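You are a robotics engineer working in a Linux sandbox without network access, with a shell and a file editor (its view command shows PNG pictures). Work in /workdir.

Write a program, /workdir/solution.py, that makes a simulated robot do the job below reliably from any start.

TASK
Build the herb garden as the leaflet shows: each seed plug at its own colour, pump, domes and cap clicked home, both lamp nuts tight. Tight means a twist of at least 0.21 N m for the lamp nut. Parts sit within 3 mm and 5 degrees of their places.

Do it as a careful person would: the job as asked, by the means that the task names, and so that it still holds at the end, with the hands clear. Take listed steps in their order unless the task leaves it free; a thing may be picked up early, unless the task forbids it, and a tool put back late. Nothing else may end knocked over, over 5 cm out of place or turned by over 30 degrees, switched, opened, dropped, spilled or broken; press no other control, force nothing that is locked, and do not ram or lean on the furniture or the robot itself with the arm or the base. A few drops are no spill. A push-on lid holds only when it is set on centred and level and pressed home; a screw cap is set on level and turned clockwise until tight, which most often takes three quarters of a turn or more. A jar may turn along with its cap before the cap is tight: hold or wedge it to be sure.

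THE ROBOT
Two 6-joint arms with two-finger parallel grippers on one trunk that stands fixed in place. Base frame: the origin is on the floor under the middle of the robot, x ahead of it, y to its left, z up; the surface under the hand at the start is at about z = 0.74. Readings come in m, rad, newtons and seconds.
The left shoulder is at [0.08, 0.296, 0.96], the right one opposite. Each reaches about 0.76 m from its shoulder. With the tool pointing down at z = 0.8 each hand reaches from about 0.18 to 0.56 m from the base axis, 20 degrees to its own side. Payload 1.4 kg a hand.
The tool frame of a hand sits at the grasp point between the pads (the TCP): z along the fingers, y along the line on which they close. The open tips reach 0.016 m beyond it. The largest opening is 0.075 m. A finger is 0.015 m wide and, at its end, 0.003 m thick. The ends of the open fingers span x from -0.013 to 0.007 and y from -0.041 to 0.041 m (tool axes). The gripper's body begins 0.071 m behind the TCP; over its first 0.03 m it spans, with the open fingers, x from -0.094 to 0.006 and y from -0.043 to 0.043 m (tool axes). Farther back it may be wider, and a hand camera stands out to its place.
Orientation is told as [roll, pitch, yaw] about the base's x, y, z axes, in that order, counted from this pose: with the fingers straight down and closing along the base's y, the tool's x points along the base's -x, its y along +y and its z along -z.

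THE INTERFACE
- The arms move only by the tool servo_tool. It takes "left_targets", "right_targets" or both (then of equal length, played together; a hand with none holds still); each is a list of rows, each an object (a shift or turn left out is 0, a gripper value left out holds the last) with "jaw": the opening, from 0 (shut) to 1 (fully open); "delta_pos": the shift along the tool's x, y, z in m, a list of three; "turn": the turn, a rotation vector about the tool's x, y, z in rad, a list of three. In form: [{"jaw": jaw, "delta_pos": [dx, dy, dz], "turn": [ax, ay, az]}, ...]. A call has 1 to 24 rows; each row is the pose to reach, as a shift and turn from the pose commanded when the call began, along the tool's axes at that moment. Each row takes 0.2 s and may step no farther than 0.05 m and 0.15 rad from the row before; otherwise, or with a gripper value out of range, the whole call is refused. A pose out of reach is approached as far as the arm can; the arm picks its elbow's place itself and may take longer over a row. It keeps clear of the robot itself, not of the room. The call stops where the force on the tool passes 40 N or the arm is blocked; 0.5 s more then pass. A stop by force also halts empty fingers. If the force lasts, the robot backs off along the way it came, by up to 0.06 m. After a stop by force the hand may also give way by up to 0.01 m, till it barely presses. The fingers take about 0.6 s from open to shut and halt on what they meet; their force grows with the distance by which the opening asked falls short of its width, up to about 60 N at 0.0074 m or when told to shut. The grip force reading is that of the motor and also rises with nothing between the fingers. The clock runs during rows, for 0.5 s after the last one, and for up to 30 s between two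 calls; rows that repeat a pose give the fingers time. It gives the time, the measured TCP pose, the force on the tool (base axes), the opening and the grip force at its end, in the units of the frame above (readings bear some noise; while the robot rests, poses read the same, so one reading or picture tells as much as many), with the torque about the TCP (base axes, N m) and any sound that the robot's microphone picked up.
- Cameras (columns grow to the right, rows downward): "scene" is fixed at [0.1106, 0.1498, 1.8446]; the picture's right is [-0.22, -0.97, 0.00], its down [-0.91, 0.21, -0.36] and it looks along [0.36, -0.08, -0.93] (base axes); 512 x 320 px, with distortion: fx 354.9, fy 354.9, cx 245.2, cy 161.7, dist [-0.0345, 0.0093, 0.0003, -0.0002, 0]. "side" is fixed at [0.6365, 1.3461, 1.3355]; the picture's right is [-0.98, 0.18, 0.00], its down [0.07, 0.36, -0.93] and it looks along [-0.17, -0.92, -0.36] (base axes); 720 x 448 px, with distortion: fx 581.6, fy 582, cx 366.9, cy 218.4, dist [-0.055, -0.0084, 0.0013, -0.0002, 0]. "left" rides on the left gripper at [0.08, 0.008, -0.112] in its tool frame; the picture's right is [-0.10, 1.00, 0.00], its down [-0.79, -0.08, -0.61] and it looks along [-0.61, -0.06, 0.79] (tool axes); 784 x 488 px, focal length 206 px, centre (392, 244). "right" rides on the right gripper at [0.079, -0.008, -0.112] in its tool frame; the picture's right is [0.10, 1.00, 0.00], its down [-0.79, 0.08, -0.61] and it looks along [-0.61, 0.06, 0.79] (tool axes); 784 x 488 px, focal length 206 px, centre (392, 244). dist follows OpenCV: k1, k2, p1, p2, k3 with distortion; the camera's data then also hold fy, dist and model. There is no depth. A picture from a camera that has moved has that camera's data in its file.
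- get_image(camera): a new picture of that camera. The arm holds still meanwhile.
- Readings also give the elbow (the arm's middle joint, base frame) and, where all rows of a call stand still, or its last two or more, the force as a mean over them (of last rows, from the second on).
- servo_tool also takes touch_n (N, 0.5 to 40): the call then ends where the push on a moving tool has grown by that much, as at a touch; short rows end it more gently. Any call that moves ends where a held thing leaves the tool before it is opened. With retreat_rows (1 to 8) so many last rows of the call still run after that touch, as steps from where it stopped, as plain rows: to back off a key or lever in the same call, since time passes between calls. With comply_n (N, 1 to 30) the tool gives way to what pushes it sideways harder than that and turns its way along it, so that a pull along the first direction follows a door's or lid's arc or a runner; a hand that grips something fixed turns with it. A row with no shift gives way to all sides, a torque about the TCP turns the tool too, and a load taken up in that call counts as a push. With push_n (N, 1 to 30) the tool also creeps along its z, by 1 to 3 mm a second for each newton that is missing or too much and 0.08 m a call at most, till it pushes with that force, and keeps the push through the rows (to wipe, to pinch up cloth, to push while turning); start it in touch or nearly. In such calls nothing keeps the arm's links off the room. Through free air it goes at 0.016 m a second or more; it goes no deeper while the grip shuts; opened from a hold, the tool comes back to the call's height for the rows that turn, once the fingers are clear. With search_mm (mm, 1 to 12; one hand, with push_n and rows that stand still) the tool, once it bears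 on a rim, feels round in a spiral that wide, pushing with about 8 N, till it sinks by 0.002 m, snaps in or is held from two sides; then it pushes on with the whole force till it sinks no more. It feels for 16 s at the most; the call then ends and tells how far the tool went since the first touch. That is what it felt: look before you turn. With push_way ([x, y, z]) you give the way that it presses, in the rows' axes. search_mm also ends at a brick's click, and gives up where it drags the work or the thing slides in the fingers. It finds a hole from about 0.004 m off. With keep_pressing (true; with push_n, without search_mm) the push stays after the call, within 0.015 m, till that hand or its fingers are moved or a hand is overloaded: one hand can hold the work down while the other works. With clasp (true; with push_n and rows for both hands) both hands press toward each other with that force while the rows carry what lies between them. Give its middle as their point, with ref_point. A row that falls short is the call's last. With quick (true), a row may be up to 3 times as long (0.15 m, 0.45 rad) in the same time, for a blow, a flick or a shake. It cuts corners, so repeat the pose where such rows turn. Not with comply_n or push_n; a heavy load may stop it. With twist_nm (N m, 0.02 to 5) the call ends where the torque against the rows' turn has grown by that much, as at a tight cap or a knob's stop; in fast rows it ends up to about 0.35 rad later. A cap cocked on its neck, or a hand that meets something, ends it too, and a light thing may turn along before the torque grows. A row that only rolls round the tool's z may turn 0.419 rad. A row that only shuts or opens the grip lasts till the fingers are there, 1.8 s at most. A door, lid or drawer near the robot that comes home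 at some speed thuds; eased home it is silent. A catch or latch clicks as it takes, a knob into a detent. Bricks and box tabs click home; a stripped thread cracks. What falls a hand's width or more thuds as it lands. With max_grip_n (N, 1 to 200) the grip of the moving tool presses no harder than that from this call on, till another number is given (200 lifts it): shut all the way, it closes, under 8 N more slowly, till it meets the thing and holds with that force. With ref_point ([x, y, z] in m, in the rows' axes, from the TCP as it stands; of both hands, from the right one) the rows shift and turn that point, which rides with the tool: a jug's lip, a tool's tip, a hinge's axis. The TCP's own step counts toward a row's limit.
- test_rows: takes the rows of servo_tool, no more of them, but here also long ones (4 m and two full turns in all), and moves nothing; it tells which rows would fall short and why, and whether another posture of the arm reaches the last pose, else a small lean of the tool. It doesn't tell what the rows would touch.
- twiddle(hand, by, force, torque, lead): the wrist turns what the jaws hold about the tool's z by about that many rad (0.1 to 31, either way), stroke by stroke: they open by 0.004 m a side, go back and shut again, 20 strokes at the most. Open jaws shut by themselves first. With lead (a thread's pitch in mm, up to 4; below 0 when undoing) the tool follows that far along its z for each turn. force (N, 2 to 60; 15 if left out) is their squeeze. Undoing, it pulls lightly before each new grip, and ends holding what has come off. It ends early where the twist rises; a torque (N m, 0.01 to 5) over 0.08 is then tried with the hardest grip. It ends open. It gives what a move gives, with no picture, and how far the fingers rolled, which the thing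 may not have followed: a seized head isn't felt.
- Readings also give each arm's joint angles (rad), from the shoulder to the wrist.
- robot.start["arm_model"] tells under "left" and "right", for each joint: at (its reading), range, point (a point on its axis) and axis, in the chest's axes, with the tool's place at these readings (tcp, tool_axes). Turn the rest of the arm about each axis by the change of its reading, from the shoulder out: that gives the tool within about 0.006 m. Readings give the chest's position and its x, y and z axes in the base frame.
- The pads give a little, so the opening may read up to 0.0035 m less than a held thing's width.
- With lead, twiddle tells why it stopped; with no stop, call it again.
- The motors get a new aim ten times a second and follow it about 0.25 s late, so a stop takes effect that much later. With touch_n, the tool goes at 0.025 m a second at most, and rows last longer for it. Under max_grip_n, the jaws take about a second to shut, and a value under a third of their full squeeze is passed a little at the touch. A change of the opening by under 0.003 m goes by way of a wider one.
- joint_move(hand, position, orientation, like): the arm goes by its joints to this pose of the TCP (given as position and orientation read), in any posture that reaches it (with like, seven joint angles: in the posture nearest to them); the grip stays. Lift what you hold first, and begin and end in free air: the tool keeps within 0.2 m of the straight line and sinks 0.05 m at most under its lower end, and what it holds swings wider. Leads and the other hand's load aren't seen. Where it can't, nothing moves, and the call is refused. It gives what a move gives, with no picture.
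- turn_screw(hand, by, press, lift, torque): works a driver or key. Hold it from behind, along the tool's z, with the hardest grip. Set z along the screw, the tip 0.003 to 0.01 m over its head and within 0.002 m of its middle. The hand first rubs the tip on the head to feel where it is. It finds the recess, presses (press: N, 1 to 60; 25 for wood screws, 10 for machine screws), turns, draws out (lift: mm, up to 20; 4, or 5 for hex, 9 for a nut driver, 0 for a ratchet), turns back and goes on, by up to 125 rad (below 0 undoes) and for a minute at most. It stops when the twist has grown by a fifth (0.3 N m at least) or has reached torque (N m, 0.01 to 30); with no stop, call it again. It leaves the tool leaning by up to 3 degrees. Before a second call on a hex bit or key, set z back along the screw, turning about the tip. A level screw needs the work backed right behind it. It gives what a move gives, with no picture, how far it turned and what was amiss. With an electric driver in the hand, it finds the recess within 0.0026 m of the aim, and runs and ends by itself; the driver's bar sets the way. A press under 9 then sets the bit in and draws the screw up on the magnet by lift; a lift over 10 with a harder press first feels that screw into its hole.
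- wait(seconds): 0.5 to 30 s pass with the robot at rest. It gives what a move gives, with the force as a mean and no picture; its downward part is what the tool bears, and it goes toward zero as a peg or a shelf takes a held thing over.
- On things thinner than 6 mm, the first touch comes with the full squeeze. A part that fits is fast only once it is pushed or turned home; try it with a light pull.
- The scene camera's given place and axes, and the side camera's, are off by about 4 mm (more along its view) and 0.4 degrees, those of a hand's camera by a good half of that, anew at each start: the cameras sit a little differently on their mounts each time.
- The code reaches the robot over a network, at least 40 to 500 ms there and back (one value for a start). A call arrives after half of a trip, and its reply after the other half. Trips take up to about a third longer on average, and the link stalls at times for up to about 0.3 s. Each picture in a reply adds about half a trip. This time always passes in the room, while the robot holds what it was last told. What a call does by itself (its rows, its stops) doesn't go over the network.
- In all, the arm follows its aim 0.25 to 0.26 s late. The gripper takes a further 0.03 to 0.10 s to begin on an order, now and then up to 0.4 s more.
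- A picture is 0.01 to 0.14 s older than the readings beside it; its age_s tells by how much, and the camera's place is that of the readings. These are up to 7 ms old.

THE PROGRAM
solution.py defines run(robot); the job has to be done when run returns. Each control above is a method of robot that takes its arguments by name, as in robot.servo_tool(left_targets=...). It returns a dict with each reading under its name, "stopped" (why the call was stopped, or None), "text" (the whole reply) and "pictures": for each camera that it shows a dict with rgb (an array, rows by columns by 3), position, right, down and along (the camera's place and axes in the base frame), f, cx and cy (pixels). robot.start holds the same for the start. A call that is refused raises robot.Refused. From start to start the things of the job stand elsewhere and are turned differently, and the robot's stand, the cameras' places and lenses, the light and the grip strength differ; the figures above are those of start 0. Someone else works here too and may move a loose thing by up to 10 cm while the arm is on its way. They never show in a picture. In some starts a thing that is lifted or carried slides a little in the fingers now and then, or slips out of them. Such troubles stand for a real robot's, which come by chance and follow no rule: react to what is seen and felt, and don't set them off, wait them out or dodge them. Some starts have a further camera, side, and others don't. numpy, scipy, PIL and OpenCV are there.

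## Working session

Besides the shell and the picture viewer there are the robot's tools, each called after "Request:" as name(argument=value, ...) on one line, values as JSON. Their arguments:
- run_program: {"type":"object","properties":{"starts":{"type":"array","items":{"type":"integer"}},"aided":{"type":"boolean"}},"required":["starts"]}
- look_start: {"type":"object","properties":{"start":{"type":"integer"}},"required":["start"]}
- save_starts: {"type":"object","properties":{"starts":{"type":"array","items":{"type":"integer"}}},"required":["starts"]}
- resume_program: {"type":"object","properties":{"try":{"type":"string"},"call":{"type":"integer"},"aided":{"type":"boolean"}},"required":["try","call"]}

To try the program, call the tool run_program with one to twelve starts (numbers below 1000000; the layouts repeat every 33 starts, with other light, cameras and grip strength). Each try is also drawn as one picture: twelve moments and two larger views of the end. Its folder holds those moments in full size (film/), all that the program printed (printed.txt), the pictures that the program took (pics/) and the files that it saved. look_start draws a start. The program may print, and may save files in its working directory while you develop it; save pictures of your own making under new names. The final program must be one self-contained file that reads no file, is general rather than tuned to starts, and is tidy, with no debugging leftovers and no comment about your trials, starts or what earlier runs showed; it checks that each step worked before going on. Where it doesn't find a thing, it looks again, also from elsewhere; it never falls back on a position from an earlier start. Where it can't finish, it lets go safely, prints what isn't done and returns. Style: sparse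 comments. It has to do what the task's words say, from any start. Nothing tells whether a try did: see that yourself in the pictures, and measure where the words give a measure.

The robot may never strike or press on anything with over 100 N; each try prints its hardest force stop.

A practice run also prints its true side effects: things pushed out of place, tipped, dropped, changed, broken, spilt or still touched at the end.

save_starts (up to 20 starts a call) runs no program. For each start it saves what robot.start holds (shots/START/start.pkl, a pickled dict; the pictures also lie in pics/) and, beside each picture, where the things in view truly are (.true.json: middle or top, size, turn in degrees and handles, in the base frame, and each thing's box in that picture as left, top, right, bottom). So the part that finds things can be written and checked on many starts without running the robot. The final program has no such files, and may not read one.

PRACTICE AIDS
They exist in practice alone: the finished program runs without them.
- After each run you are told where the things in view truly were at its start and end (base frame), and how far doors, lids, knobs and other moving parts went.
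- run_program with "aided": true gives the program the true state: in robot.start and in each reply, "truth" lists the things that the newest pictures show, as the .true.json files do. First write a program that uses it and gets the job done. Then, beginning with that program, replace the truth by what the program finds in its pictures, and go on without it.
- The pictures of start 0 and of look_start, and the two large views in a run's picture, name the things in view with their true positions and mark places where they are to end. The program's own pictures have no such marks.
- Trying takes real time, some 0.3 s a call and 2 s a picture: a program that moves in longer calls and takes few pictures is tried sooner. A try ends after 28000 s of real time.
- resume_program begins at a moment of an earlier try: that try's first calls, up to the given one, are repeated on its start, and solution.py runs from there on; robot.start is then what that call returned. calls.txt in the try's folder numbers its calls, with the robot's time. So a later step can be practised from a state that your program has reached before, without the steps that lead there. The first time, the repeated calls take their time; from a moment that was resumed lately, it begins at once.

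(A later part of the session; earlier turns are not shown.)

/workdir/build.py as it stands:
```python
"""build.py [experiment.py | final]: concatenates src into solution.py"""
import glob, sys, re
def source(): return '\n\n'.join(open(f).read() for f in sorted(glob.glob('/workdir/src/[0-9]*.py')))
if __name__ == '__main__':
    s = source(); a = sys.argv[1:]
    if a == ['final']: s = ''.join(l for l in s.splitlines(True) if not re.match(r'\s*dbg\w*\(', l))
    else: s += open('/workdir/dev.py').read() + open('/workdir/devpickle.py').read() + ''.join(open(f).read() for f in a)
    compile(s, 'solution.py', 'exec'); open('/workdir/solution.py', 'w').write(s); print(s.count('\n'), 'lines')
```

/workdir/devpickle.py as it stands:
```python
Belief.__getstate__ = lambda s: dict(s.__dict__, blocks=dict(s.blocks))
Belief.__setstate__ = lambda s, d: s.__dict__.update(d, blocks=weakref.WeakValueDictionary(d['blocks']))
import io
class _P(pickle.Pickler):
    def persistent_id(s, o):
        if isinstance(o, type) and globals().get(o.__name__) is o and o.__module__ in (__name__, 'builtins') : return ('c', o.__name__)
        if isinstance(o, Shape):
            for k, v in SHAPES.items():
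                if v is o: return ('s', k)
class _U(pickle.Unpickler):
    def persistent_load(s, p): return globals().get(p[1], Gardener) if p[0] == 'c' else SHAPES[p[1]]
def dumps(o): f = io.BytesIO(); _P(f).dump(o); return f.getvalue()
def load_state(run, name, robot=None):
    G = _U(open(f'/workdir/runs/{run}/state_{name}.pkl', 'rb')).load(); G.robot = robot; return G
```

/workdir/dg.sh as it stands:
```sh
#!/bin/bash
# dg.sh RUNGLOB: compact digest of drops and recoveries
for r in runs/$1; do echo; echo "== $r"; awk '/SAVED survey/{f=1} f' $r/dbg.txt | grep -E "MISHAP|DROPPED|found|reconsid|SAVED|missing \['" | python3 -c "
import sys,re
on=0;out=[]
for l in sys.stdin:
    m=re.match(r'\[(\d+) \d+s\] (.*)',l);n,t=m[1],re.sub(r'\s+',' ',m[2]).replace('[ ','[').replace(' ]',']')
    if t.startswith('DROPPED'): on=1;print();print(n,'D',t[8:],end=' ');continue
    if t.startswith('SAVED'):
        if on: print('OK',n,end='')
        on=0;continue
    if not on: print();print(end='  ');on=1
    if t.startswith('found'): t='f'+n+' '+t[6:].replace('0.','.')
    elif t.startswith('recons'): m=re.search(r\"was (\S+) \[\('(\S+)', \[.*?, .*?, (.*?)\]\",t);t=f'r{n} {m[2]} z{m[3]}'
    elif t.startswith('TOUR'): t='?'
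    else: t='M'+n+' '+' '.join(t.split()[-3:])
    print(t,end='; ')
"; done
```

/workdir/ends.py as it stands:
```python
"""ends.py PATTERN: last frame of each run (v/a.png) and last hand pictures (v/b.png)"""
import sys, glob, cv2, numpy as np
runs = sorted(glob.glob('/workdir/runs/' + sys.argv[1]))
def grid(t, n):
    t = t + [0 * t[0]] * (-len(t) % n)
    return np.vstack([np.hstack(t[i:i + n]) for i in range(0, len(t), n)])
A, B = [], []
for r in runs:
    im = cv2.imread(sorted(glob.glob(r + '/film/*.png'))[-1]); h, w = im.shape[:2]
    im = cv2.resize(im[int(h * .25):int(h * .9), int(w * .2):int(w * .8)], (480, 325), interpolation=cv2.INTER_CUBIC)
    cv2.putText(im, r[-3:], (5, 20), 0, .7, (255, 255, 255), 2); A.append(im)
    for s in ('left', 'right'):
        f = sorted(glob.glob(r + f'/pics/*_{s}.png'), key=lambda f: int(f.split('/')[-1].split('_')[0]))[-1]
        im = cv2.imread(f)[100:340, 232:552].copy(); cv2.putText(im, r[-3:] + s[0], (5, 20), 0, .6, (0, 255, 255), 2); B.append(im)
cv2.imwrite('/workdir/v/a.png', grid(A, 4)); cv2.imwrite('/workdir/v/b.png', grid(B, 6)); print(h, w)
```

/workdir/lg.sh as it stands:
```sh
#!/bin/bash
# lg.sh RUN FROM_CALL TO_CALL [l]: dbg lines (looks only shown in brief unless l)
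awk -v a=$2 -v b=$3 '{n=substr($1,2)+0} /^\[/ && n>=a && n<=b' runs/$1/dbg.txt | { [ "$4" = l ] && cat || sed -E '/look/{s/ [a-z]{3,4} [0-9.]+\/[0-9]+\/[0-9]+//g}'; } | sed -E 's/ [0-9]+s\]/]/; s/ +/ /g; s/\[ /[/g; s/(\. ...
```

Request:
run_program(starts=[393,423,396,397,398,399,400,401,402,403,404,405])

```text
start 393: the program ran to its end; ended at 1312 s after 809 calls; force stops 0; side effects: none; picture: runs/050_start393/film.png
truly, at the start (base frame, m): garden tank middle [0.506, 0.0, 0.775], turned -91.0 degrees; pod deck middle [0.46, 0.259, 0.751], turned 2.0 degrees; pod basket middle [0.528, 0.511, 0.764], turned -69.0 degrees; basil seed plug middle [0.443, -0.234, 0.77], turned -28.0 degrees; pod basket middle [0.639, 0.051, 0.764], turned -50.0 degrees; thyme seed plug middle [0.495, -0.277, 0.776], turned -91.0 degrees; pod basket middle [0.341, 0.36, 0.764], turned 156.0 degrees; dill seed plug middle [0.555, -0.277, 0.776], turned -91.0 degrees; pod basket middle [0.633, 0.384, 0.764], turned -10.0 degrees; chive seed plug middle [0.265, -0.277, 0.77], turned -69.0 degrees; lamp bar middle [0.305, -0.002, 0.748], turned -88.0 degrees; lamp post middle [0.509, -0.461, 0.835], turned -75.0 degrees; lamp post middle [0.59, -0.439, 0.835], turned -75.0 degrees; water pump middle [0.377, 0.144, 0.758], turned -176.0 degrees; pod dome middle [0.4, -0.489, 0.758], turned 18.0 degrees; pod dome middle [0.316, -0.344, 0.758], turned 76.0 degrees
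truly, at the end (base frame, m): garden tank middle [0.439, 0.003, 0.775], turned -90.0 degrees; pod deck middle [0.438, 0.003, 0.813], turned -90.0 degrees; pod basket middle [0.439, -0.114, 0.795], turned -138.0 degrees; basil seed plug middle [0.436, 0.121, 0.805], turned 1.0 degrees; pod basket middle [0.436, 0.122, 0.795], turned -61.0 degrees; thyme seed plug middle [0.437, 0.062, 0.805], turned -51.0 degrees; pod basket middle [0.437, 0.062, 0.795], turned 122.0 degrees; dill seed plug middle [0.438, -0.055, 0.805], turned -60.0 degrees; pod basket middle [0.438, -0.055, 0.795], turned -66.0 degrees; chive seed plug middle [0.439, -0.114, 0.805], turned -50.0 degrees; lamp bar middle [0.44, 0.003, 0.938], turned -90.0 degrees; lamp post middle [0.441, -0.163, 0.867], turned -92.0 degrees; lamp post middle [0.438, 0.169, 0.867], turned -2.0 degrees; water pump middle [0.439, 0.003, 0.766], turned -89.0 degrees; pod dome middle [0.439, -0.114, 0.829], turned 119.0 degrees; pod dome middle [0.436, 0.122, 0.829], turned 176.0 degrees

start 423: the program ran to its end; ended at 1546 s after 944 calls; force stops 0; side effects: none; picture: runs/050_start423/film.png
truly, at the start (base frame, m): garden tank middle [0.635, -0.08, 0.775], turned 86.0 degrees; pod deck middle [0.546, 0.243, 0.751], turned 3.0 degrees; pod basket middle [0.388, 0.375, 0.764], turned -113.0 degrees; basil seed plug middle [0.427, -0.171, 0.77], turned -63.0 degrees; pod basket middle [0.465, 0.124, 0.764], turned 1.0 degrees; thyme seed plug middle [0.53, -0.325, 0.776], turned -90.0 degrees; pod basket middle [0.313, 0.376, 0.764], turned 105.0 degrees; dill seed plug middle [0.649, -0.323, 0.776], turned 73.0 degrees; pod basket middle [0.526, 0.415, 0.764], turned 25.0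 degrees; chive seed plug middle [0.41, -0.222, 0.77], turned -35.0 degrees; lamp bar middle [0.34, -0.099, 0.748], turned -90.0 degrees; lamp post middle [0.503, -0.51, 0.835], turned -83.0 degrees; lamp post middle [0.586, -0.5, 0.835], turned -83.0 degrees; water pump middle [0.456, 0.028, 0.758], turned -126.0 degrees; pod dome middle [0.422, -0.463, 0.758], turned 88.0 degrees; pod dome middle [0.375, -0.393, 0.758], turned -179.0 degrees
truly, at the end (base frame, m): garden tank middle [0.471, -0.017, 0.775], turned 91.0 degrees; pod deck middle [0.47, -0.017, 0.813], turned 91.0 degrees; pod basket middle [0.47, -0.075, 0.795], turned -163.0 degrees; basil seed plug middle [0.47, -0.134, 0.805], turned -64.0 degrees; pod basket middle [0.471, -0.135, 0.795], turned -17.0 degrees; thyme seed plug middle [0.469, -0.075, 0.805], turned -70.0 degrees; pod basket middle [0.469, 0.042, 0.795], turned 61.0 degrees; dill seed plug middle [0.469, 0.042, 0.805], turned 101.0 degrees; pod basket middle [0.468, 0.102, 0.795], turned -17.0 degrees; chive seed plug middle [0.468, 0.103, 0.805], turned 12.0 degrees; lamp bar middle [0.472, -0.016, 0.938], turned -89.0 degrees; lamp post middle [0.473, -0.183, 0.867], turned -90.0 degrees; lamp post middle [0.469, 0.149, 0.867], turned -2.0 degrees; water pump middle [0.471, -0.017, 0.766], turned -89.0 degrees; pod dome middle [0.469, 0.042, 0.829], turned 158.0 degrees; pod dome middle [0.471, -0.135, 0.829], turned -149.0 degrees

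start 396: the program ran to its end; ended at 1414 s after 808 calls; force stops 0; side effects: none; picture: runs/050_start396/film.png
truly, at the start (base frame, m): garden tank middle [0.56, 0.069, 0.775], turned -77.0 degrees; pod deck middle [0.441, 0.367, 0.751], turned 3.0 degrees; pod basket middle [0.605, 0.493, 0.764], turned 143.0 degrees; basil seed plug middle [0.423, -0.075, 0.77], turned 12.0 degrees; pod basket middle [0.477, 0.553, 0.764], turned 85.0 degrees; thyme seed plug middle [0.496, -0.166, 0.776], turned -90.0 degrees; pod basket middle [0.729, 0.317, 0.764], turned -17.0 degrees; dill seed plug middle [0.664, -0.163, 0.751], turned 77.0 degrees; pod basket middle [0.349, 0.539, 0.764], turned 40.0 degrees; chive seed plug middle [0.376, -0.166, 0.776], turned -90.0 degrees; lamp bar middle [0.316, 0.064, 0.748], turned -94.0 degrees; lamp post middle [0.571, -0.321, 0.835], turned -117.0 degrees; lamp post middle [0.646, -0.359, 0.835], turned -117.0 degrees; water pump middle [0.391, 0.247, 0.758], turned 167.0 degrees; pod dome middle [0.324, -0.245, 0.758], turned 64.0 degrees; pod dome middle [0.408, -0.262, 0.758], turned -93.0 degrees
truly, at the end (base frame, m): garden tank middle [0.439, 0.058, 0.775], turned -94.0 degrees; pod deck middle [0.438, 0.058, 0.813], turned -94.0 degrees; pod basket middle [0.441, 0.116, 0.795], turned 107.0 degrees; basil seed plug middle [0.444, 0.176, 0.805], turned 69.0 degrees; pod basket middle [0.429, -0.059, 0.795], turned 13.0 degrees; thyme seed plug middle [0.441, 0.116, 0.805], turned -54.0 degrees; pod basket middle [0.444, 0.176, 0.795], turned -52.0 degrees; dill seed plug middle [0.434, -0.001, 0.805], turned 53.0 degrees; pod basket middle [0.434, -0.001, 0.795], turned -46.0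 degrees; chive seed plug middle [0.428, -0.06, 0.805], turned -82.0 degrees; lamp bar middle [0.439, 0.059, 0.938], turned -94.0 degrees; lamp post middle [0.449, 0.224, 0.867], turned -6.0 degrees; lamp post middle [0.428, -0.107, 0.867], turned -97.0 degrees; water pump middle [0.439, 0.058, 0.766], turned -94.0 degrees; pod dome middle [0.444, 0.176, 0.829], turned 157.0 degrees; pod dome middle [0.441, 0.116, 0.829], turned -25.0 degrees

start 397: the program ran to its end; ended at 1429 s after 805 calls; force stops 0; side effects: none; picture: runs/050_start397/film.png
truly, at the start (base frame, m): garden tank middle [0.589, -0.003, 0.775], turned 97.0 degrees; pod deck middle [0.425, 0.261, 0.751], turned -2.0 degrees; pod basket middle [0.473, 0.514, 0.764], turned 170.0 degrees; basil seed plug middle [0.355, -0.067, 0.77], turned 102.0 degrees; pod basket middle [0.279, 0.4, 0.764], turned -152.0 degrees; thyme seed plug middle [0.506, -0.196, 0.751], turned 163.0 degrees; pod basket middle [0.673, 0.353, 0.764], turned -165.0 degrees; dill seed plug middle [0.538, -0.317, 0.77], turned -33.0 degrees; pod basket middle [0.454, 0.407, 0.764], turned 160.0 degrees; chive seed plug middle [0.343, -0.317, 0.77], turned 158.0 degrees; lamp bar middle [0.288, -0.035, 0.748], turned -89.0 degrees; lamp post middle [0.524, -0.485, 0.835], turned -82.0 degrees; lamp post middle [0.607, -0.473, 0.835], turned -82.0 degrees; water pump middle [0.369, 0.062, 0.758], turned 62.0 degrees; pod dome middle [0.364, -0.419, 0.758], turned 91.0 degrees; pod dome middle [0.449, -0.353, 0.758], turned -58.0 degrees
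truly, at the end (base frame, m): garden tank middle [0.416, -0.006, 0.775], turned 90.0 degrees; pod deck middle [0.415, -0.006, 0.813], turned 90.0 degrees; pod basket middle [0.415, 0.112, 0.795], turned 89.0 degrees; basil seed plug middle [0.413, -0.124, 0.805], turned 77.0 degrees; pod basket middle [0.414, -0.064, 0.795], turned 90.0 degrees; thyme seed plug middle [0.414, -0.063, 0.805], turned 5.0 degrees; pod basket middle [0.415, 0.052, 0.795], turned 165.0 degrees; dill seed plug middle [0.414, 0.052, 0.805], turned 9.0 degrees; pod basket middle [0.413, -0.124, 0.795], turned 94.0 degrees; chive seed plug middle [0.414, 0.112, 0.805], turned -161.0 degrees; lamp bar middle [0.415, -0.006, 0.938], turned -90.0 degrees; lamp post middle [0.415, -0.172, 0.867], turned -93.0 degrees; lamp post middle [0.417, 0.16, 0.868], turned -3.0 degrees; water pump middle [0.416, -0.006, 0.766], turned 90.0 degrees; pod dome middle [0.415, 0.052, 0.829], turned 141.0 degrees; pod dome middle [0.413, -0.124, 0.829], turned -48.0 degrees

start 398: the program ran to its end; ended at 1386 s after 752 calls; force stops 0; side effects: none; picture: runs/050_start398/film.png
truly, at the start (base frame, m): garden tank middle [0.51, -0.02, 0.775], turned -90.0 degrees; pod deck middle [0.5, 0.261, 0.751], turned 6.0 degrees; pod basket middle [0.321, 0.374, 0.764], turned 76.0 degrees; basil seed plug middle [0.42, -0.275, 0.776], turned -90.0 degrees; pod basket middle [0.77, 0.352, 0.764], turned 36.0 degrees; thyme seed plug middle [0.464, -0.23, 0.77], turned 1.0 degrees; pod basket middle [0.64, 0.123, 0.764], turned -5.0 degrees; dill seed plug middle [0.658, -0.249, 0.77], turned 82.0 degrees; pod basket middle [0.431, 0.443, 0.764], turned -135.0 degrees; chive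 seed plug middle [0.365, -0.187, 0.77], turned 3.0 degrees; lamp bar middle [0.294, 0.002, 0.748], turned -89.0 degrees; lamp post middle [0.55, -0.481, 0.835], turned -84.0 degrees; lamp post middle [0.633, -0.471, 0.835], turned -84.0 degrees; water pump middle [0.388, 0.081, 0.758], turned -62.0 degrees; pod dome middle [0.356, -0.43, 0.758], turned 86.0 degrees; pod dome middle [0.396, -0.349, 0.758], turned -71.0 degrees
truly, at the end (base frame, m): garden tank middle [0.423, -0.003, 0.775], turned -91.0 degrees; pod deck middle [0.422, -0.003, 0.813], turned -91.0 degrees; pod basket middle [0.422, 0.054, 0.795], turned 31.0 degrees; basil seed plug middle [0.424, 0.116, 0.805], turned -37.0 degrees; pod basket middle [0.42, -0.122, 0.795], turned -37.0 degrees; thyme seed plug middle [0.423, 0.053, 0.805], turned 29.0 degrees; pod basket middle [0.424, 0.115, 0.795], turned -9.0 degrees; dill seed plug middle [0.421, -0.061, 0.805], turned 112.0 degrees; pod basket middle [0.42, -0.061, 0.795], turned 155.0 degrees; chive seed plug middle [0.42, -0.121, 0.805], turned 15.0 degrees; lamp bar middle [0.423, -0.002, 0.938], turned -91.0 degrees; lamp post middle [0.425, 0.163, 0.867], turned -4.0 degrees; lamp post middle [0.421, -0.169, 0.867], turned -94.0 degrees; water pump middle [0.423, -0.003, 0.766], turned -91.0 degrees; pod dome middle [0.42, -0.122, 0.829], turned 156.0 degrees; pod dome middle [0.424, 0.115, 0.829], turned 29.0 degrees

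start 399: the program ran to its end; ended at 1623 s after 968 calls; force stops 0; side effects: none; picture: runs/050_start399/film.png
truly, at the start (base frame, m): garden tank middle [0.576, 0.036, 0.775], turned -100.0 degrees; pod deck middle [0.499, 0.31, 0.751], turned -6.0 degrees; pod basket middle [0.721, 0.387, 0.764], turned 2.0 degrees; basil seed plug middle [0.359, -0.122, 0.77], turned 130.0 degrees; pod basket middle [0.381, 0.46, 0.764], turned 33.0 degrees; thyme seed plug middle [0.414, -0.136, 0.77], turned 68.0 degrees; pod basket middle [0.412, 0.529, 0.764], turned 11.0 degrees; dill seed plug middle [0.647, -0.217, 0.751], turned -104.0 degrees; pod basket middle [0.559, 0.473, 0.764], turned -166.0 degrees; chive seed plug middle [0.36, -0.225, 0.776], turned -90.0 degrees; lamp bar middle [0.295, 0.016, 0.748], turned -90.0 degrees; lamp post middle [0.458, -0.396, 0.835], turned -107.0 degrees; lamp post middle [0.538, -0.421, 0.835], turned -107.0 degrees; water pump middle [0.404, 0.189, 0.758], turned 23.0 degrees; pod dome middle [0.327, -0.336, 0.758], turned -11.0 degrees; pod dome middle [0.421, -0.303, 0.758], turned -83.0 degrees
truly, at the end (base frame, m): garden tank middle [0.42, 0.006, 0.775], turned -89.0 degrees; pod deck middle [0.419, 0.006, 0.813], turned -89.0 degrees; pod basket middle [0.419, -0.053, 0.795], turned -46.0 degrees; basil seed plug middle [0.416, 0.124, 0.805], turned -176.0 degrees; pod basket middle [0.416, 0.124, 0.795], turned -25.0 degrees; thyme seed plug middle [0.417, 0.064, 0.805], turned 111.0 degrees; pod basket middle [0.42, -0.112, 0.795], turned -73.0 degrees; dill seed plug middle [0.42, -0.052, 0.805], turned -132.0 degrees; pod basket middle [0.417, 0.063, 0.795], turned 145.0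 degrees; chive seed plug middle [0.42, -0.112, 0.805], turned -70.0 degrees; lamp bar middle [0.419, 0.006, 0.938], turned -89.0 degrees; lamp post middle [0.417, 0.173, 0.867], turned -1.0 degrees; lamp post middle [0.422, -0.16, 0.868], turned -92.0 degrees; water pump middle [0.42, 0.006, 0.766], turned -89.0 degrees; pod dome middle [0.419, -0.053, 0.829], turned 29.0 degrees; pod dome middle [0.417, 0.063, 0.829], turned -43.0 degrees

start 400: the program ran to its end; ended at 1304 s after 761 calls; force stops 0; side effects: none; picture: runs/050_start400/film.png
truly, at the start (base frame, m): garden tank middle [0.55, -0.076, 0.775], turned -97.0 degrees; pod deck middle [0.453, 0.197, 0.751], turned -177.0 degrees; pod basket middle [0.297, 0.434, 0.764], turned 41.0 degrees; basil seed plug middle [0.402, -0.341, 0.776], turned -89.0 degrees; pod basket middle [0.432, 0.299, 0.764], turned 73.0 degrees; thyme seed plug middle [0.462, -0.34, 0.776], turned -89.0 degrees; pod basket middle [0.435, 0.41, 0.764], turned 28.0 degrees; dill seed plug middle [0.671, -0.337, 0.77], turned 117.0 degrees; pod basket middle [0.751, 0.292, 0.764], turned -14.0 degrees; chive seed plug middle [0.342, -0.342, 0.776], turned -89.0 degrees; lamp bar middle [0.305, -0.095, 0.748], turned -90.0 degrees; lamp post middle [0.491, -0.514, 0.835], turned -84.0 degrees; lamp post middle [0.575, -0.504, 0.835], turned -84.0 degrees; water pump middle [0.403, 0.016, 0.758], turned -96.0 degrees; pod dome middle [0.339, -0.557, 0.758], turned 165.0 degrees; pod dome middle [0.409, -0.408, 0.758], turned -90.0 degrees
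truly, at the end (base frame, m): garden tank middle [0.44, -0.052, 0.775], turned -87.0 degrees; pod deck middle [0.439, -0.053, 0.813], turned -87.0 degrees; pod basket middle [0.444, -0.171, 0.795], turned -82.0 degrees; basil seed plug middle [0.431, 0.064, 0.805], turned -36.0 degrees; pod basket middle [0.432, 0.065, 0.795], turned 27.0 degrees; thyme seed plug middle [0.434, 0.005, 0.805], turned -43.0 degrees; pod basket middle [0.435, 0.005, 0.795], turned -29.0 degrees; dill seed plug middle [0.441, -0.109, 0.805], turned 141.0 degrees; pod basket middle [0.441, -0.11, 0.795], turned -60.0 degrees; chive seed plug middle [0.444, -0.172, 0.805], turned -55.0 degrees; lamp bar middle [0.439, -0.053, 0.938], turned -87.0 degrees; lamp post middle [0.431, 0.114, 0.867], turned 0.0 degrees; lamp post middle [0.449, -0.218, 0.867], turned -89.0 degrees; water pump middle [0.44, -0.052, 0.766], turned 93.0 degrees; pod dome middle [0.444, -0.171, 0.829], turned -142.0 degrees; pod dome middle [0.432, 0.065, 0.829], turned -27.0 degrees

start 401: the program ran to its end; ended at 1436 s after 833 calls; force stops 0; side effects: none; picture: runs/050_start401/film.png
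truly, at the start (base frame, m): garden tank middle [0.534, -0.011, 0.775], turned 98.0 degrees; pod deck middle [0.431, 0.26, 0.751], turned -5.0 degrees; pod basket middle [0.292, 0.379, 0.764], turned -65.0 degrees; basil seed plug middle [0.42, -0.275, 0.776], turned -90.0 degrees; pod basket middle [0.393, 0.436, 0.764], turned -78.0 degrees; thyme seed plug middle [0.546, -0.233, 0.77], turned -112.0 degrees; pod basket middle [0.32, 0.483, 0.764], turned -137.0 degrees; dill seed plug middle [0.704, -0.296, 0.77], turned 82.0 degrees; pod basket middle [0.615, 0.455, 0.764], turned -48.0 degrees; chive seed plug middle [0.36, -0.275, 0.776], turned -90.0 degrees; lamp bar middle [0.295, -0.022, 0.748], turned -93.0 degrees; lamp post middle [0.397, -0.472, 0.835], turned -107.0 degrees; lamp post middle [0.478, -0.496, 0.835], turned -107.0 degrees; water pump middle [0.377, 0.149, 0.758], turned -106.0 degrees; pod dome middle [0.322, -0.352, 0.758], turned -97.0 degrees; pod dome middle [0.388, -0.35, 0.758], turned -160.0 degrees
truly, at the end (base frame, m): garden tank middle [0.431, 0.003, 0.775], turned 90.0 degrees; pod deck middle [0.43, 0.003, 0.813], turned 90.0 degrees; pod basket middle [0.429, -0.115, 0.795], turned 175.0 degrees; basil seed plug middle [0.428, -0.115, 0.805], turned -71.0 degrees; pod basket middle [0.429, -0.056, 0.795], turned -150.0 degrees; thyme seed plug middle [0.429, -0.057, 0.805], turned -85.0 degrees; pod basket middle [0.43, 0.122, 0.795], turned 139.0 degrees; dill seed plug middle [0.431, 0.061, 0.805], turned 133.0 degrees; pod basket middle [0.43, 0.06, 0.795], turned -104.0 degrees; chive seed plug middle [0.43, 0.122, 0.805], turned -51.0 degrees; lamp bar middle [0.43, 0.004, 0.938], turned -91.0 degrees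; lamp post middle [0.429, -0.163, 0.868], turned -93.0 degrees; lamp post middle [0.431, 0.17, 0.868], turned -2.0 degrees; water pump middle [0.431, 0.003, 0.766], turned -90.0 degrees; pod dome middle [0.43, 0.06, 0.829], turned -7.0 degrees; pod dome middle [0.429, -0.115, 0.829], turned -151.0 degrees

start 402: the program ran to its end; ended at 1150 s after 765 calls; force stops 0; side effects: none; picture: runs/050_start402/film.png
truly, at the start (base frame, m): garden tank middle [0.553, -0.022, 0.775], turned -89.0 degrees; pod deck middle [0.468, 0.262, 0.751], turned 2.0 degrees; pod basket middle [0.359, 0.44, 0.764], turned 8.0 degrees; basil seed plug middle [0.426, -0.168, 0.77], turned 76.0 degrees; pod basket middle [0.308, 0.361, 0.764], turned 81.0 degrees; thyme seed plug middle [0.644, -0.24, 0.77], turned -35.0 degrees; pod basket middle [0.45, 0.459, 0.764], turned -138.0 degrees; dill seed plug middle [0.589, -0.253, 0.776], turned 117.0 degrees; pod basket middle [0.528, 0.439, 0.764], turned 142.0 degrees; chive seed plug middle [0.354, -0.342, 0.77], turned 162.0 degrees; lamp bar middle [0.291, 0.0, 0.748], turned -87.0 degrees; lamp post middle [0.509, -0.492, 0.835], turned -61.0 degrees; lamp post middle [0.582, -0.451, 0.835], turned -61.0 degrees; water pump middle [0.452, 0.055, 0.758], turned 91.0 degrees; pod dome middle [0.302, -0.403, 0.758], turned 34.0 degrees; pod dome middle [0.426, -0.352, 0.758], turned -101.0 degrees
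truly, at the end (base frame, m): garden tank middle [0.426, 0.0, 0.775], turned -90.0 degrees; pod deck middle [0.425, -0.001, 0.813], turned -90.0 degrees; pod basket middle [0.425, 0.057, 0.795], turned -46.0 degrees; basil seed plug middle [0.424, 0.118, 0.805], turned 128.0 degrees; pod basket middle [0.424, 0.118, 0.795], turned 14.0 degrees; thyme seed plug middle [0.424, 0.056, 0.805], turned 4.0 degrees; pod basket middle [0.424, -0.119, 0.795], turned 164.0 degrees; dill seed plug middle [0.424, -0.059, 0.805], turned 146.0 degrees; pod basket middle [0.424, -0.059, 0.795], turned 88.0 degrees; chive seed plug middle [0.424, -0.118, 0.805], turned -162.0 degrees; lamp bar middle [0.426, -0.001, 0.938], turned -90.0 degrees; lamp post middle [0.426, -0.167, 0.868], turned -2.0 degrees; lamp post middle [0.426, 0.166, 0.868], turned 88.0 degrees; water pump middle [0.426, 0.0, 0.766], turned 90.0 degrees; pod dome middle [0.424, -0.119, 0.829], turned 134.0 degrees; pod dome middle [0.425, 0.057, 0.829], turned -41.0 degrees

start 403: the program ran to its end; ended at 1392 s after 862 calls; force stops 0; side effects: none; picture: runs/050_start403/film.png
truly, at the start (base frame, m): garden tank middle [0.592, 0.035, 0.775], turned -96.0 degrees; pod deck middle [0.643, 0.327, 0.751], turned -13.0 degrees; pod basket middle [0.44, 0.413, 0.764], turned -12.0 degrees; basil seed plug middle [0.448, -0.142, 0.77], turned 154.0 degrees; pod basket middle [0.382, 0.306, 0.764], turned 147.0 degrees; thyme seed plug middle [0.532, -0.237, 0.776], turned -90.0 degrees; pod basket middle [0.366, 0.48, 0.764], turned -68.0 degrees; dill seed plug middle [0.592, -0.236, 0.776], turned -90.0 degrees; pod basket middle [0.667, 0.498, 0.764], turned 59.0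 degrees; chive seed plug middle [0.318, -0.314, 0.77], turned -157.0 degrees; lamp bar middle [0.345, 0.042, 0.748], turned 92.0 degrees; lamp post middle [0.598, -0.388, 0.835], turned -117.0 degrees; lamp post middle [0.673, -0.426, 0.835], turned -117.0 degrees; water pump middle [0.418, 0.149, 0.758], turned -138.0 degrees; pod dome middle [0.386, -0.31, 0.758], turned 59.0 degrees; pod dome middle [0.459, -0.336, 0.758], turned -75.0 degrees
truly, at the end (base frame, m): garden tank middle [0.475, 0.001, 0.775], turned -90.0 degrees; pod deck middle [0.474, 0.002, 0.813], turned -90.0 degrees; pod basket middle [0.475, 0.059, 0.795], turned -59.0 degrees; basil seed plug middle [0.472, 0.119, 0.805], turned -160.0 degrees; pod basket middle [0.473, 0.119, 0.795], turned 95.0 degrees; thyme seed plug middle [0.475, 0.058, 0.805], turned -60.0 degrees; pod basket middle [0.475, -0.056, 0.795], turned -136.0 degrees; dill seed plug middle [0.475, -0.056, 0.805], turned -69.0 degrees; pod basket middle [0.474, -0.117, 0.795], turned -4.0 degrees; chive seed plug middle [0.474, -0.118, 0.805], turned -134.0 degrees; lamp bar middle [0.476, 0.001, 0.938], turned 90.0 degrees; lamp post middle [0.475, 0.167, 0.867], turned -2.0 degrees; lamp post middle [0.476, -0.165, 0.867], turned -92.0 degrees; water pump middle [0.475, 0.001, 0.766], turned -90.0 degrees; pod dome middle [0.475, 0.059, 0.829], turned 119.0 degrees; pod dome middle [0.475, -0.056, 0.829], turned -35.0 degrees

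start 404: the program ran to its end; ended at 1303 s after 815 calls; force stops 0; side effects: none; picture: runs/050_start404/film.png
truly, at the start (base frame, m): garden tank middle [0.534, 0.012, 0.775], turned -100.0 degrees; pod deck middle [0.381, 0.295, 0.751], turned -2.0 degrees; pod basket middle [0.279, 0.5, 0.764], turned -110.0 degrees; basil seed plug middle [0.375, -0.138, 0.77], turned 160.0 degrees; pod basket middle [0.471, 0.407, 0.764], turned 71.0 degrees; thyme seed plug middle [0.437, -0.224, 0.776], turned -90.0 degrees; pod basket middle [0.406, 0.428, 0.764], turned -82.0 degrees; dill seed plug middle [0.547, -0.247, 0.776], turned -60.0 degrees; pod basket middle [0.389, 0.497, 0.764], turned 50.0 degrees; chive seed plug middle [0.259, -0.281, 0.751], turned 0.0 degrees; lamp bar middle [0.241, 0.01, 0.748], turned -91.0 degrees; lamp post middle [0.352, -0.425, 0.835], turned -67.0 degrees; lamp post middle [0.43, -0.393, 0.835], turned -67.0 degrees; water pump middle [0.325, 0.158, 0.758], turned 43.0 degrees; pod dome middle [0.262, -0.332, 0.758], turned -112.0 degrees; pod dome middle [0.332, -0.306, 0.758], turned -100.0 degrees
truly, at the end (base frame, m): garden tank middle [0.41, 0.006, 0.775], turned -90.0 degrees; pod deck middle [0.409, 0.005, 0.813], turned -90.0 degrees; pod basket middle [0.409, -0.113, 0.795], turned 128.0 degrees; basil seed plug middle [0.409, 0.124, 0.805], turned 171.0 degrees; pod basket middle [0.408, 0.124, 0.795], turned 10.0 degrees; thyme seed plug middle [0.409, 0.063, 0.805], turned -58.0 degrees; pod basket middle [0.409, 0.063, 0.795], turned -135.0 degrees; dill seed plug middle [0.408, -0.052, 0.805], turned -30.0 degrees; pod basket middle [0.409, -0.052, 0.795], turned -19.0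 degrees; chive seed plug middle [0.41, -0.113, 0.805], turned 134.0 degrees; lamp bar middle [0.41, 0.005, 0.938], turned -89.0 degrees; lamp post middle [0.411, -0.16, 0.867], turned -93.0 degrees; lamp post middle [0.41, 0.171, 0.867], turned -3.0 degrees; water pump middle [0.41, 0.006, 0.766], turned 90.0 degrees; pod dome middle [0.409, -0.052, 0.829], turned -2.0 degrees; pod dome middle [0.409, 0.063, 0.829], turned -52.0 degrees

start 405: the program ran to its end; ended at 1309 s after 788 calls; force stops 0; side effects: none; picture: runs/050_start405/film.png
truly, at the start (base frame, m): garden tank middle [0.526, 0.053, 0.775], turned -93.0 degrees; pod deck middle [0.385, 0.377, 0.751], turned 3.0 degrees; pod basket middle [0.268, 0.511, 0.764], turned -148.0 degrees; basil seed plug middle [0.417, -0.037, 0.77], turned 118.0 degrees; pod basket middle [0.71, 0.368, 0.764], turned -144.0 degrees; thyme seed plug middle [0.43, -0.175, 0.776], turned -90.0 degrees; pod basket middle [0.458, 0.602, 0.764], turned -93.0 degrees; dill seed plug middle [0.547, -0.172, 0.776], turned -14.0 degrees; pod basket middle [0.415, 0.498, 0.764], turned 14.0 degrees; chive seed plug middle [0.31, -0.175, 0.776], turned -90.0 degrees; lamp bar middle [0.253, 0.059, 0.748], turned -83.0 degrees; lamp post middle [0.411, -0.354, 0.835], turned -97.0 degrees; lamp post middle [0.494, -0.364, 0.835], turned -97.0 degrees; water pump middle [0.365, 0.237, 0.758], turned 22.0 degrees; pod dome middle [0.252, -0.281, 0.758], turned 120.0 degrees; pod dome middle [0.33, -0.334, 0.758], turned -98.0 degrees
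truly, at the end (base frame, m): garden tank middle [0.413, 0.045, 0.775], turned -93.0 degrees; pod deck middle [0.412, 0.044, 0.813], turned -93.0 degrees; pod basket middle [0.41, -0.014, 0.795], turned 121.0 degrees; basil seed plug middle [0.416, 0.162, 0.805], turned 174.0 degrees; pod basket middle [0.414, 0.101, 0.795], turned -162.0 degrees; thyme seed plug middle [0.413, 0.101, 0.805], turned -52.0 degrees; pod basket middle [0.405, -0.075, 0.795], turned 175.0 degrees; dill seed plug middle [0.41, -0.015, 0.805], turned 7.0 degrees; pod basket middle [0.416, 0.162, 0.795], turned -59.0 degrees; chive seed plug middle [0.406, -0.076, 0.805], turned -83.0 degrees; lamp bar middle [0.413, 0.045, 0.938], turned -93.0 degrees; lamp post middle [0.421, 0.211, 0.867], turned -5.0 degrees; lamp post middle [0.404, -0.122, 0.867], turned -96.0 degrees; water pump middle [0.413, 0.045, 0.766], turned 87.0 degrees; pod dome middle [0.41, -0.014, 0.829], turned 84.0 degrees; pod dome middle [0.405, -0.075, 0.829], turned -111.0 degrees
```

```bash
cd /workdir && ./dg.sh "050_*" | cut -c1-260 | head -60; grep -l Stopped runs/050_*/printed.txt; timeout 100 python ends.py "050_*"
```

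```text
== runs/050_start393

  M566 it was seen; f590 nut [.364 .309 .739] .65 0; r597 0.68 z1.0; OK 619
== runs/050_start396

  M322 it was seen; f346 dome [.481 -.301 .74] .89 0; r353 0.89 z1.0; OK 388
== runs/050_start397

  M96 it was seen; f121 nut [.448 -.016 .74] .67 0; r128 0.72 z1.0; OK 142
  M255 it should be; OK 268
== runs/050_start398

== runs/050_start399

  M61 move was stopped; M62 move was stopped; f87 pump [.35 .15 .759] .59 90; r94 0.65 z0.0; M112 it was seen; f136 cap [.385 .025 .74] .72 0; r144 0.71 z1.0; OK 186
  M758 in its place; OK 804
== runs/050_start400

== runs/050_start401

  M239 in its place; OK 266
== runs/050_start402

  M298 its way down; OK 312
== runs/050_start403

== runs/050_start404

  M81 it was seen; f105 nut [.309 .062 .74] .58 0; r112 0.74 z1.0; OK 126
  M650 in its place; OK 677
== runs/050_start405

  f126 basket [.481 .51 .74] .53 1; r133 0.66 z1.0; OK 158
== runs/050_start423

  M438 to be found; ?; ?; ?; M504 to be found; f528 dome [.7 -.346 .735] .40 0; r531 0.79 z1.0; OK 571
400 640
```

View /workdir/v/a.png

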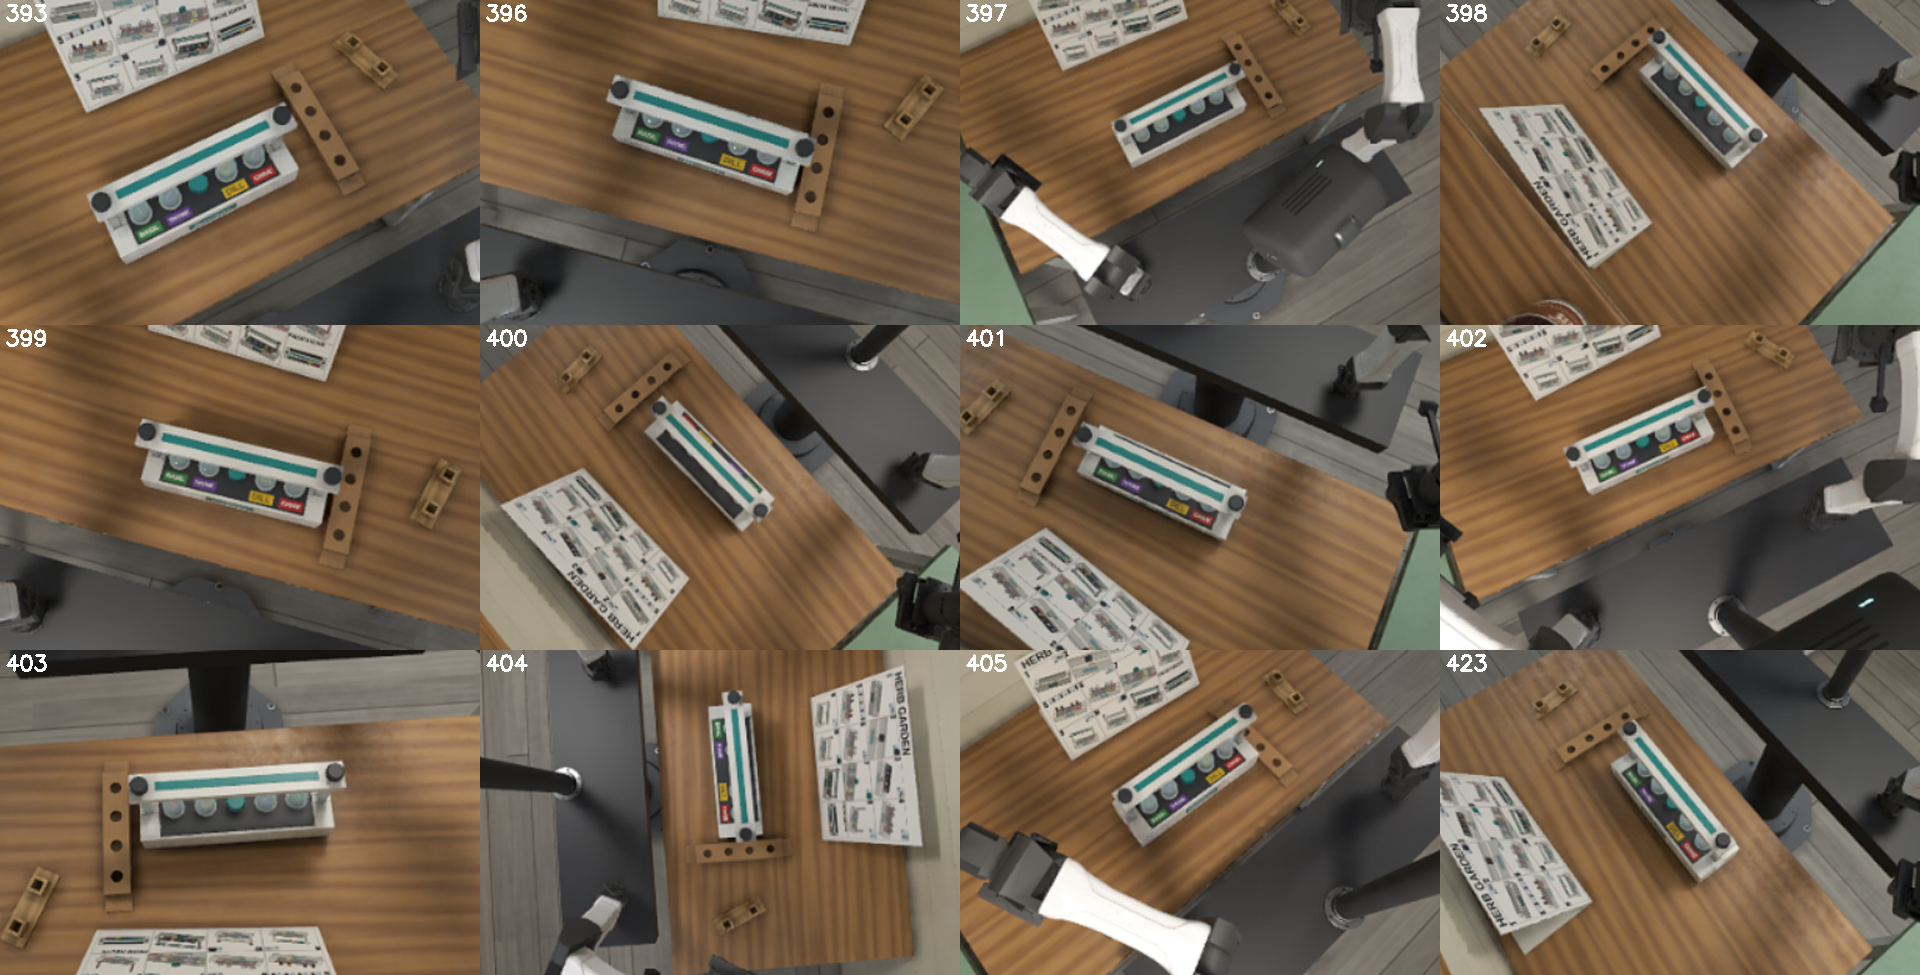

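```bash
cd /workdir && ./lg.sh 050_start399 50 66 | cut -c1-220 | tail -50; sed -n 58,66p runs/050_start399/calls.txt | cut -c1-400
```

```text
[51] look r BASIL 0.97/70/0
[51] pick pump left lean 10 cost 0.7 [0.41 0.18 0.74 ]
[54] look l PUMP 0.90/83/3
[54] approach [3.37 -0.72 0.81]
[55] approach [0.47 -0.84 0.48]
[56] gripped pump [-0.40] spare 26
[58] look l PUMP 0.88/68/1
[58] in hand [0.60 0.04 -0.27 -0.16 -0.19 -0.11]
[58] set down pump [0.30 0.12 0.75]
[59] >> stopped in row 9 (left hand): the held thing left the tool; the commanded pose is now the measured one
[60] resynced left None
[61] resynced right None
[61] MISHAP in hand a move was stopped
[62] MISHAP tank within reach a move was stopped
58 110.6 s get_image
59 113.5 s servo_tool
60 114.4 s joint_move
61 115.3 s joint_move
62 116.3 s servo_tool
63 117.2 s servo_tool
64 118.3 s servo_tool
65 120.2 s servo_tool
66 124.1 s servo_tool
```

```bash
cd /workdir && for a in "397 245 268" "399 735 760" "401 222 241" "402 288 300" "404 625 652"; do set -- $a; echo "=== $1"; ./lg.sh 050_start$1 $2 $3 | cut -c1-170 | tail -32; done
```

```text
=== 397
[246] look l DECK 0.70/211/6 BASKET 0.94/62/0
[246] in seat [-0.20 0.09 -0.14] [-0.18 -0.16]
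[246] SAVED thyme basket
[246] in seat [302.29 -256.42 -33.60] [0.02 -0.25]
[246] pick basket left lean 40 cost 2.1 [0.68 0.36 0.74 ]
[248] look l BASKET 0.91/124/4
[248] approach [0.37 -2.82 -1.05]
[249] approach [1.59 -0.17 0.35]
[250] approach [0.12 0.71 0.11]
[251] gripped basket [-2.10] spare 26
[253] look l BASKET 0.87/101/0
[253] in hand [0.44 0.00 -1.16 -0.07 -1.12 0.14]
[255] look l DECK 0.00/181/26 BASKET 0.89/83/3
[255] MISHAP in hand the deck is not where it should be
[258] look l BASKET 0.88/84/0
[260] look l DECK 0.64/169/3 BASKET 0.89/82/0
[261] approach [2.07 -0.02 0.96]
[261] line up [3.72 -1.31] turn 0.00 tilt [0.44 0.03] height 6.0
[262] line up [1.72 -0.60] turn -0.00 tilt [0.91 0.13] height 6.8
[263] line up [0.25 0.00] turn -0.00 tilt [1.33 0.40] height 7.6
[264] sunk 5.7
[265] down [-0.77 -0.93 1.26]
[268] look l DECK 0.62/135/1 BASKET 0.95/57/1
[268] in seat [-0.41 0.51 -0.16] [-0.63 -0.54]
[268] SAVED dill basket
[268] in seat [403.2 -52.65 -29.43] [-0.46 -0.54]
[268] pick basket left lean 10 cost 0.0 [0.47 0.52 0.74 ]
=== 399
[735] look r NUT 0.93/70/0
[735] approach [2.1 -0.30 2.43]
[736] approach [-0.59 -1.16 1.55]
[737] gripped nut [-2.80] spare 26
[739] look r NUT 0.92/44/1
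[739] in hand [0.46 -0.02 0.82 0.22 -0.53 -0.07]
[741] look r POST 0.89/26/1 NUT 0.93/45/1
[742] approach [1.55 1.54 4.76]
[743] approach [1.06 1.55 1.05]
[744] look r POST 0.84/30/0 NUT 0.94/44/0
[744] line up seen [0.43 1.36 ] turn 0.00 tilt [-0.32 -0.30] height 6.0
[745] line up [0.79 -0.49] turn -0.00 tilt [-0.32 -0.15] height 2.6
[746] look r POST 0.82/32/0 NUT 0.92/47/0
[746] line up seen [1.05 -0.02] turn -0.00 tilt [-0.48 -0.02] height 2.5
[747] line up [1.45 2.04] turn 0.00 tilt [-0.70 -0.29] height 1.3
[748] line up [1.70 1.91] turn 0.00 tilt [-0.16 -0.13] height 5.1
[749] line up [0.64 0.64] turn 0.00 tilt [0.14 0.09] height 5.3
[750] look r POST 0.83/33/0 NUT 0.94/49/0
[750] line up seen [0.37 0.49] turn -0.00 tilt [0.09 0.07] height 4.9
[751] sunk 1.1
[752] first stroke 12 0.05 [-0.04 0.07 3.12]
[754] pulled [-2.85 -0.51 2.09] gap 9.7 0.97 [0.93 -0.18 0.71 0.29 0.00 -0.05]
[755] pressed 6 [0.53 -0.53 0.28 0.13 0.17 0.12] False
[758] look r POST 0.88/15/2 NUT 0.84/71/7
[758] in seat [5.73 -0.26 -0.14] [-0.49 0.84]
[758] MISHAP nut 2 the nut does not sit in its place
=== 401
[222] approach [1.10 1.16 0.45]
[223] approach [0.97 0.31 0.87 ]
[224] gripped basil [-1.19] spare 26
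[226] look r BASIL 0.86/82/4
[226] in hand [1.77 -0.02 -1.98 -0.84 0.56 0.35]
[228] look r BASKET 0.91/44/1 BASIL 0.93/75/1
[229] approach [-0.63 1.95 -0.95]
[229] line up [1.82 3.30] turn 0.00 tilt [-0.08 -0.10] height 8.0
[230] line up [-1.08 0.73] turn 0.00 tilt [0.57 0.20] height 8.2
[231] sunk 6.5
[232] approach [-0.82 1.13 2.74]
[232] line up [1.07 2.2 ] turn 0.00 tilt [-0.43 -0.23] height 4.2
[233] line up [2.52 0.93 ] turn -0.00 tilt [-0.58 0.04] height 2.9
[234] line up [-0.26 0.77] turn -0.00 tilt [-0.07 -0.17] height 3.3
[235] sunk 7.8
[236] down [0.75 -0.77 1.48]
[239] sought basil 0.85 0.86 [-2.35 -1.28 0.42 -0.18 0.00 -33.33]
[239] look r BASKET 0.92/45/7 BASIL 0.77/26/1
[239] in seat [2.53 -3.34 1.94] [1.41 3.41]
[239] MISHAP basil plug the basil does not sit in its place
=== 402
[288] line up [1.39 1.05] turn 0.00 tilt [0.88 -0.09] height 10.8
[289] sunk 4.8
[290] approach [3.17 1.12 -7.51]
[291] approach [-1.51 -0.40 -5.98]
[292] approach [-2.01 -0.14 -5.86]
[293] approach [-2.32 -0.91 -5.74]
[294] approach [-2.55 -0.65 -5.72]
[295] line up [-1.22 1.54] turn 0.00 tilt [1.51 -0.76] height 12.3
[296] line up [-0.97 -0.15] turn 0.00 tilt [1.67 -0.52] height 12.7
[297] sunk -11.7
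[298] sunk -9.8
[298] MISHAP in hand the chive met something on its way down
=== 404
[626] pulled [-0.65 0.07 2.54] gap 6.8 0.93 [1.03 0.52 0.78 -0.00 -0.82 -0.11]
[627] pressed 6 [-0.12 0.15 0.33 0.29 0. -0.08] False
[630] look l POST 0.83/24/4 NUT 0.91/62/0
[630] in seat [-1.58 0.25 1.65] [-1.81 0.46]
[630] SAVED nut 1
[630] in seat [109.43 -165.79 -211.21] [-0.06 0.05]
[630] pick nut right lean 10 cost 1.8 [0.52 -0.33 0.74 ]
[633] look r NUT 0.96/78/4
[633] approach [-1.40 -3.20 -0.78]
[634] approach [2.63 -0.47 1.68]
[635] approach [-0.39 -1.38 1.42]
[636] gripped nut [-2.9] spare 26
[638] look r NUT 0.94/49/0
[638] in hand [-1.09 -0.01 2.30 0.13 0.00 -0.04]
[640] look r POST 0.88/32/2 NUT 0.94/48/0
[641] approach [-0.81 0.00 2.74]
[642] look r POST 0.91/27/0 NUT 0.91/51/1
[642] line up seen [-0.68 0.00] turn -0.00 tilt [-0.13 0.12 ] height 4.1
[643] sunk 1.1
[644] first stroke 19 0.09 [-1.77 1.26 2.69]
[646] pulled [0.42 -0.28 4.61] gap 8.0 0.97 [0.19 1.92 3.42 0.87 0.46 0.07]
[647] pressed 6 [0.91 0.66 -0.74 0.00 0.09 0.10] False
[650] look r POST 0.00/0/0 NUT 0.96/75/0
[650] in seat [-0.10 1.23 3.23] [-0.01 -0.31]
[650] MISHAP nut 2 the nut does not sit in its place
```

```bash
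cd /workdir && python build.py final && python unused.py; awk 'length>120' solution.py | wc -l; grep -n -i -E "dbg|pickle|open\(|traceback|truth|start[0-9]|trial|TODO|print\(" solution.py; grep -n "#" solution.py | cut -c1-170; sed -n 1,60p solution.py; mkdir -p bak/050 && cp -r src solution.py bak/050/
```

```text
2721 lines
unused local edges {'eye'}
unused local candidates {'score'}
attrs never read {'angle'}
0
2717:        print(f'Stopped: {trouble}. Not done:', ', '.join(step.name for step in gardener.left_to_do()))
21:# ---------------------------------------------------------------- geometry
105:# ---------------------------------------------------------------- kinematics
177:# ---------------------------------------------------------------- estimation
354:# ---------------------------------------------------------------- shapes
480:# ---------------------------------------------------------------- the kit and the hands (mm)
489:# A finger in sections: z, x of its back edge, and y of its inner and outer face.
560:# The turn about its own z after which a part looks the same; round parts are not listed.
563:# The turns from upright in which a part comes to rest once it has tipped over.
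595:# ---------------------------------------------------------------- pictures
775:    # Bright faces seem to swell or shrink; that is solved for and dropped.
798:# ---------------------------------------------------------------- calibration
889:# ---------------------------------------------------------------- finding things
985:# What falls comes to lie nearby: on the table, in the tank or on a low thing, or on top of the tank.
1283:# ---------------------------------------------------------------- arms
1489:# ---------------------------------------------------------------- moving and looking
1681:# ---------------------------------------------------------------- choosing grasps
1691:# A part's width (mm) at each turn of the hand about it, the height of the fingertips on it, and the squeeze.
1907:# ---------------------------------------------------------------- picking and placing
1910:# A rim on which a part can catch, in mm: height over the seat, play, depth that counts as past it, depth to push.
1918:# The deck's way in: row, the low corner's offsets (mm), tilt along and across (degrees), push along, across, down (N).
2168:                self.glance(arm, thing, seat.parent)  # What shows through a dome would mislead.
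2262:# ---------------------------------------------------------------- the job
2266:# The twist that the wrist reads on a tight nut: what is asked, the joints' friction and a margin.
"""Builds the herb garden with two soft arms, guided by their hand cameras."""
import contextlib
import copy
import functools
import itertools
import os
import re
import weakref
from collections import Counter, namedtuple

os.environ.setdefault('OPENBLAS_NUM_THREADS', '1')

import cv2
import numpy as np
from numpy.linalg import inv, norm
from scipy.spatial import ConvexHull

cv2.setNumThreads(1)


# ---------------------------------------------------------------- geometry

MM = 0.001
DEG = np.pi / 180
TABLE = 0.74
EX, EY, EZ = np.eye(3)
DOWN = np.diag([-1.0, 1.0, -1.0])


def unit(v):
    return v / (norm(v, axis=-1, keepdims=True) + 1e-12)


def cross(a, b):
    return a[..., (1, 2, 0)] * b[..., (2, 0, 1)] - a[..., (2, 0, 1)] * b[..., (1, 2, 0)]


def wrap(angle, period=2 * np.pi):
    return (angle + period / 2) % period - period / 2


def rot(vector):
    return cv2.Rodrigues(np.array(vector, float))[0]


def rotvec(R):
    v = np.array([R[2, 1] - R[1, 2], R[0, 2] - R[2, 0], R[1, 0] - R[0, 1]]) / 2
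    c = (R[0, 0] + R[1, 1] + R[2, 2] - 1) / 2
    return unit(v) * np.arctan2(norm(v), c) if c > -0.9 else cv2.Rodrigues(R)[0].ravel()


def rx(angle):
    return rot((angle, 0, 0))


def ry(angle):
    return rot((0, angle, 0))


def rz(angle):
```

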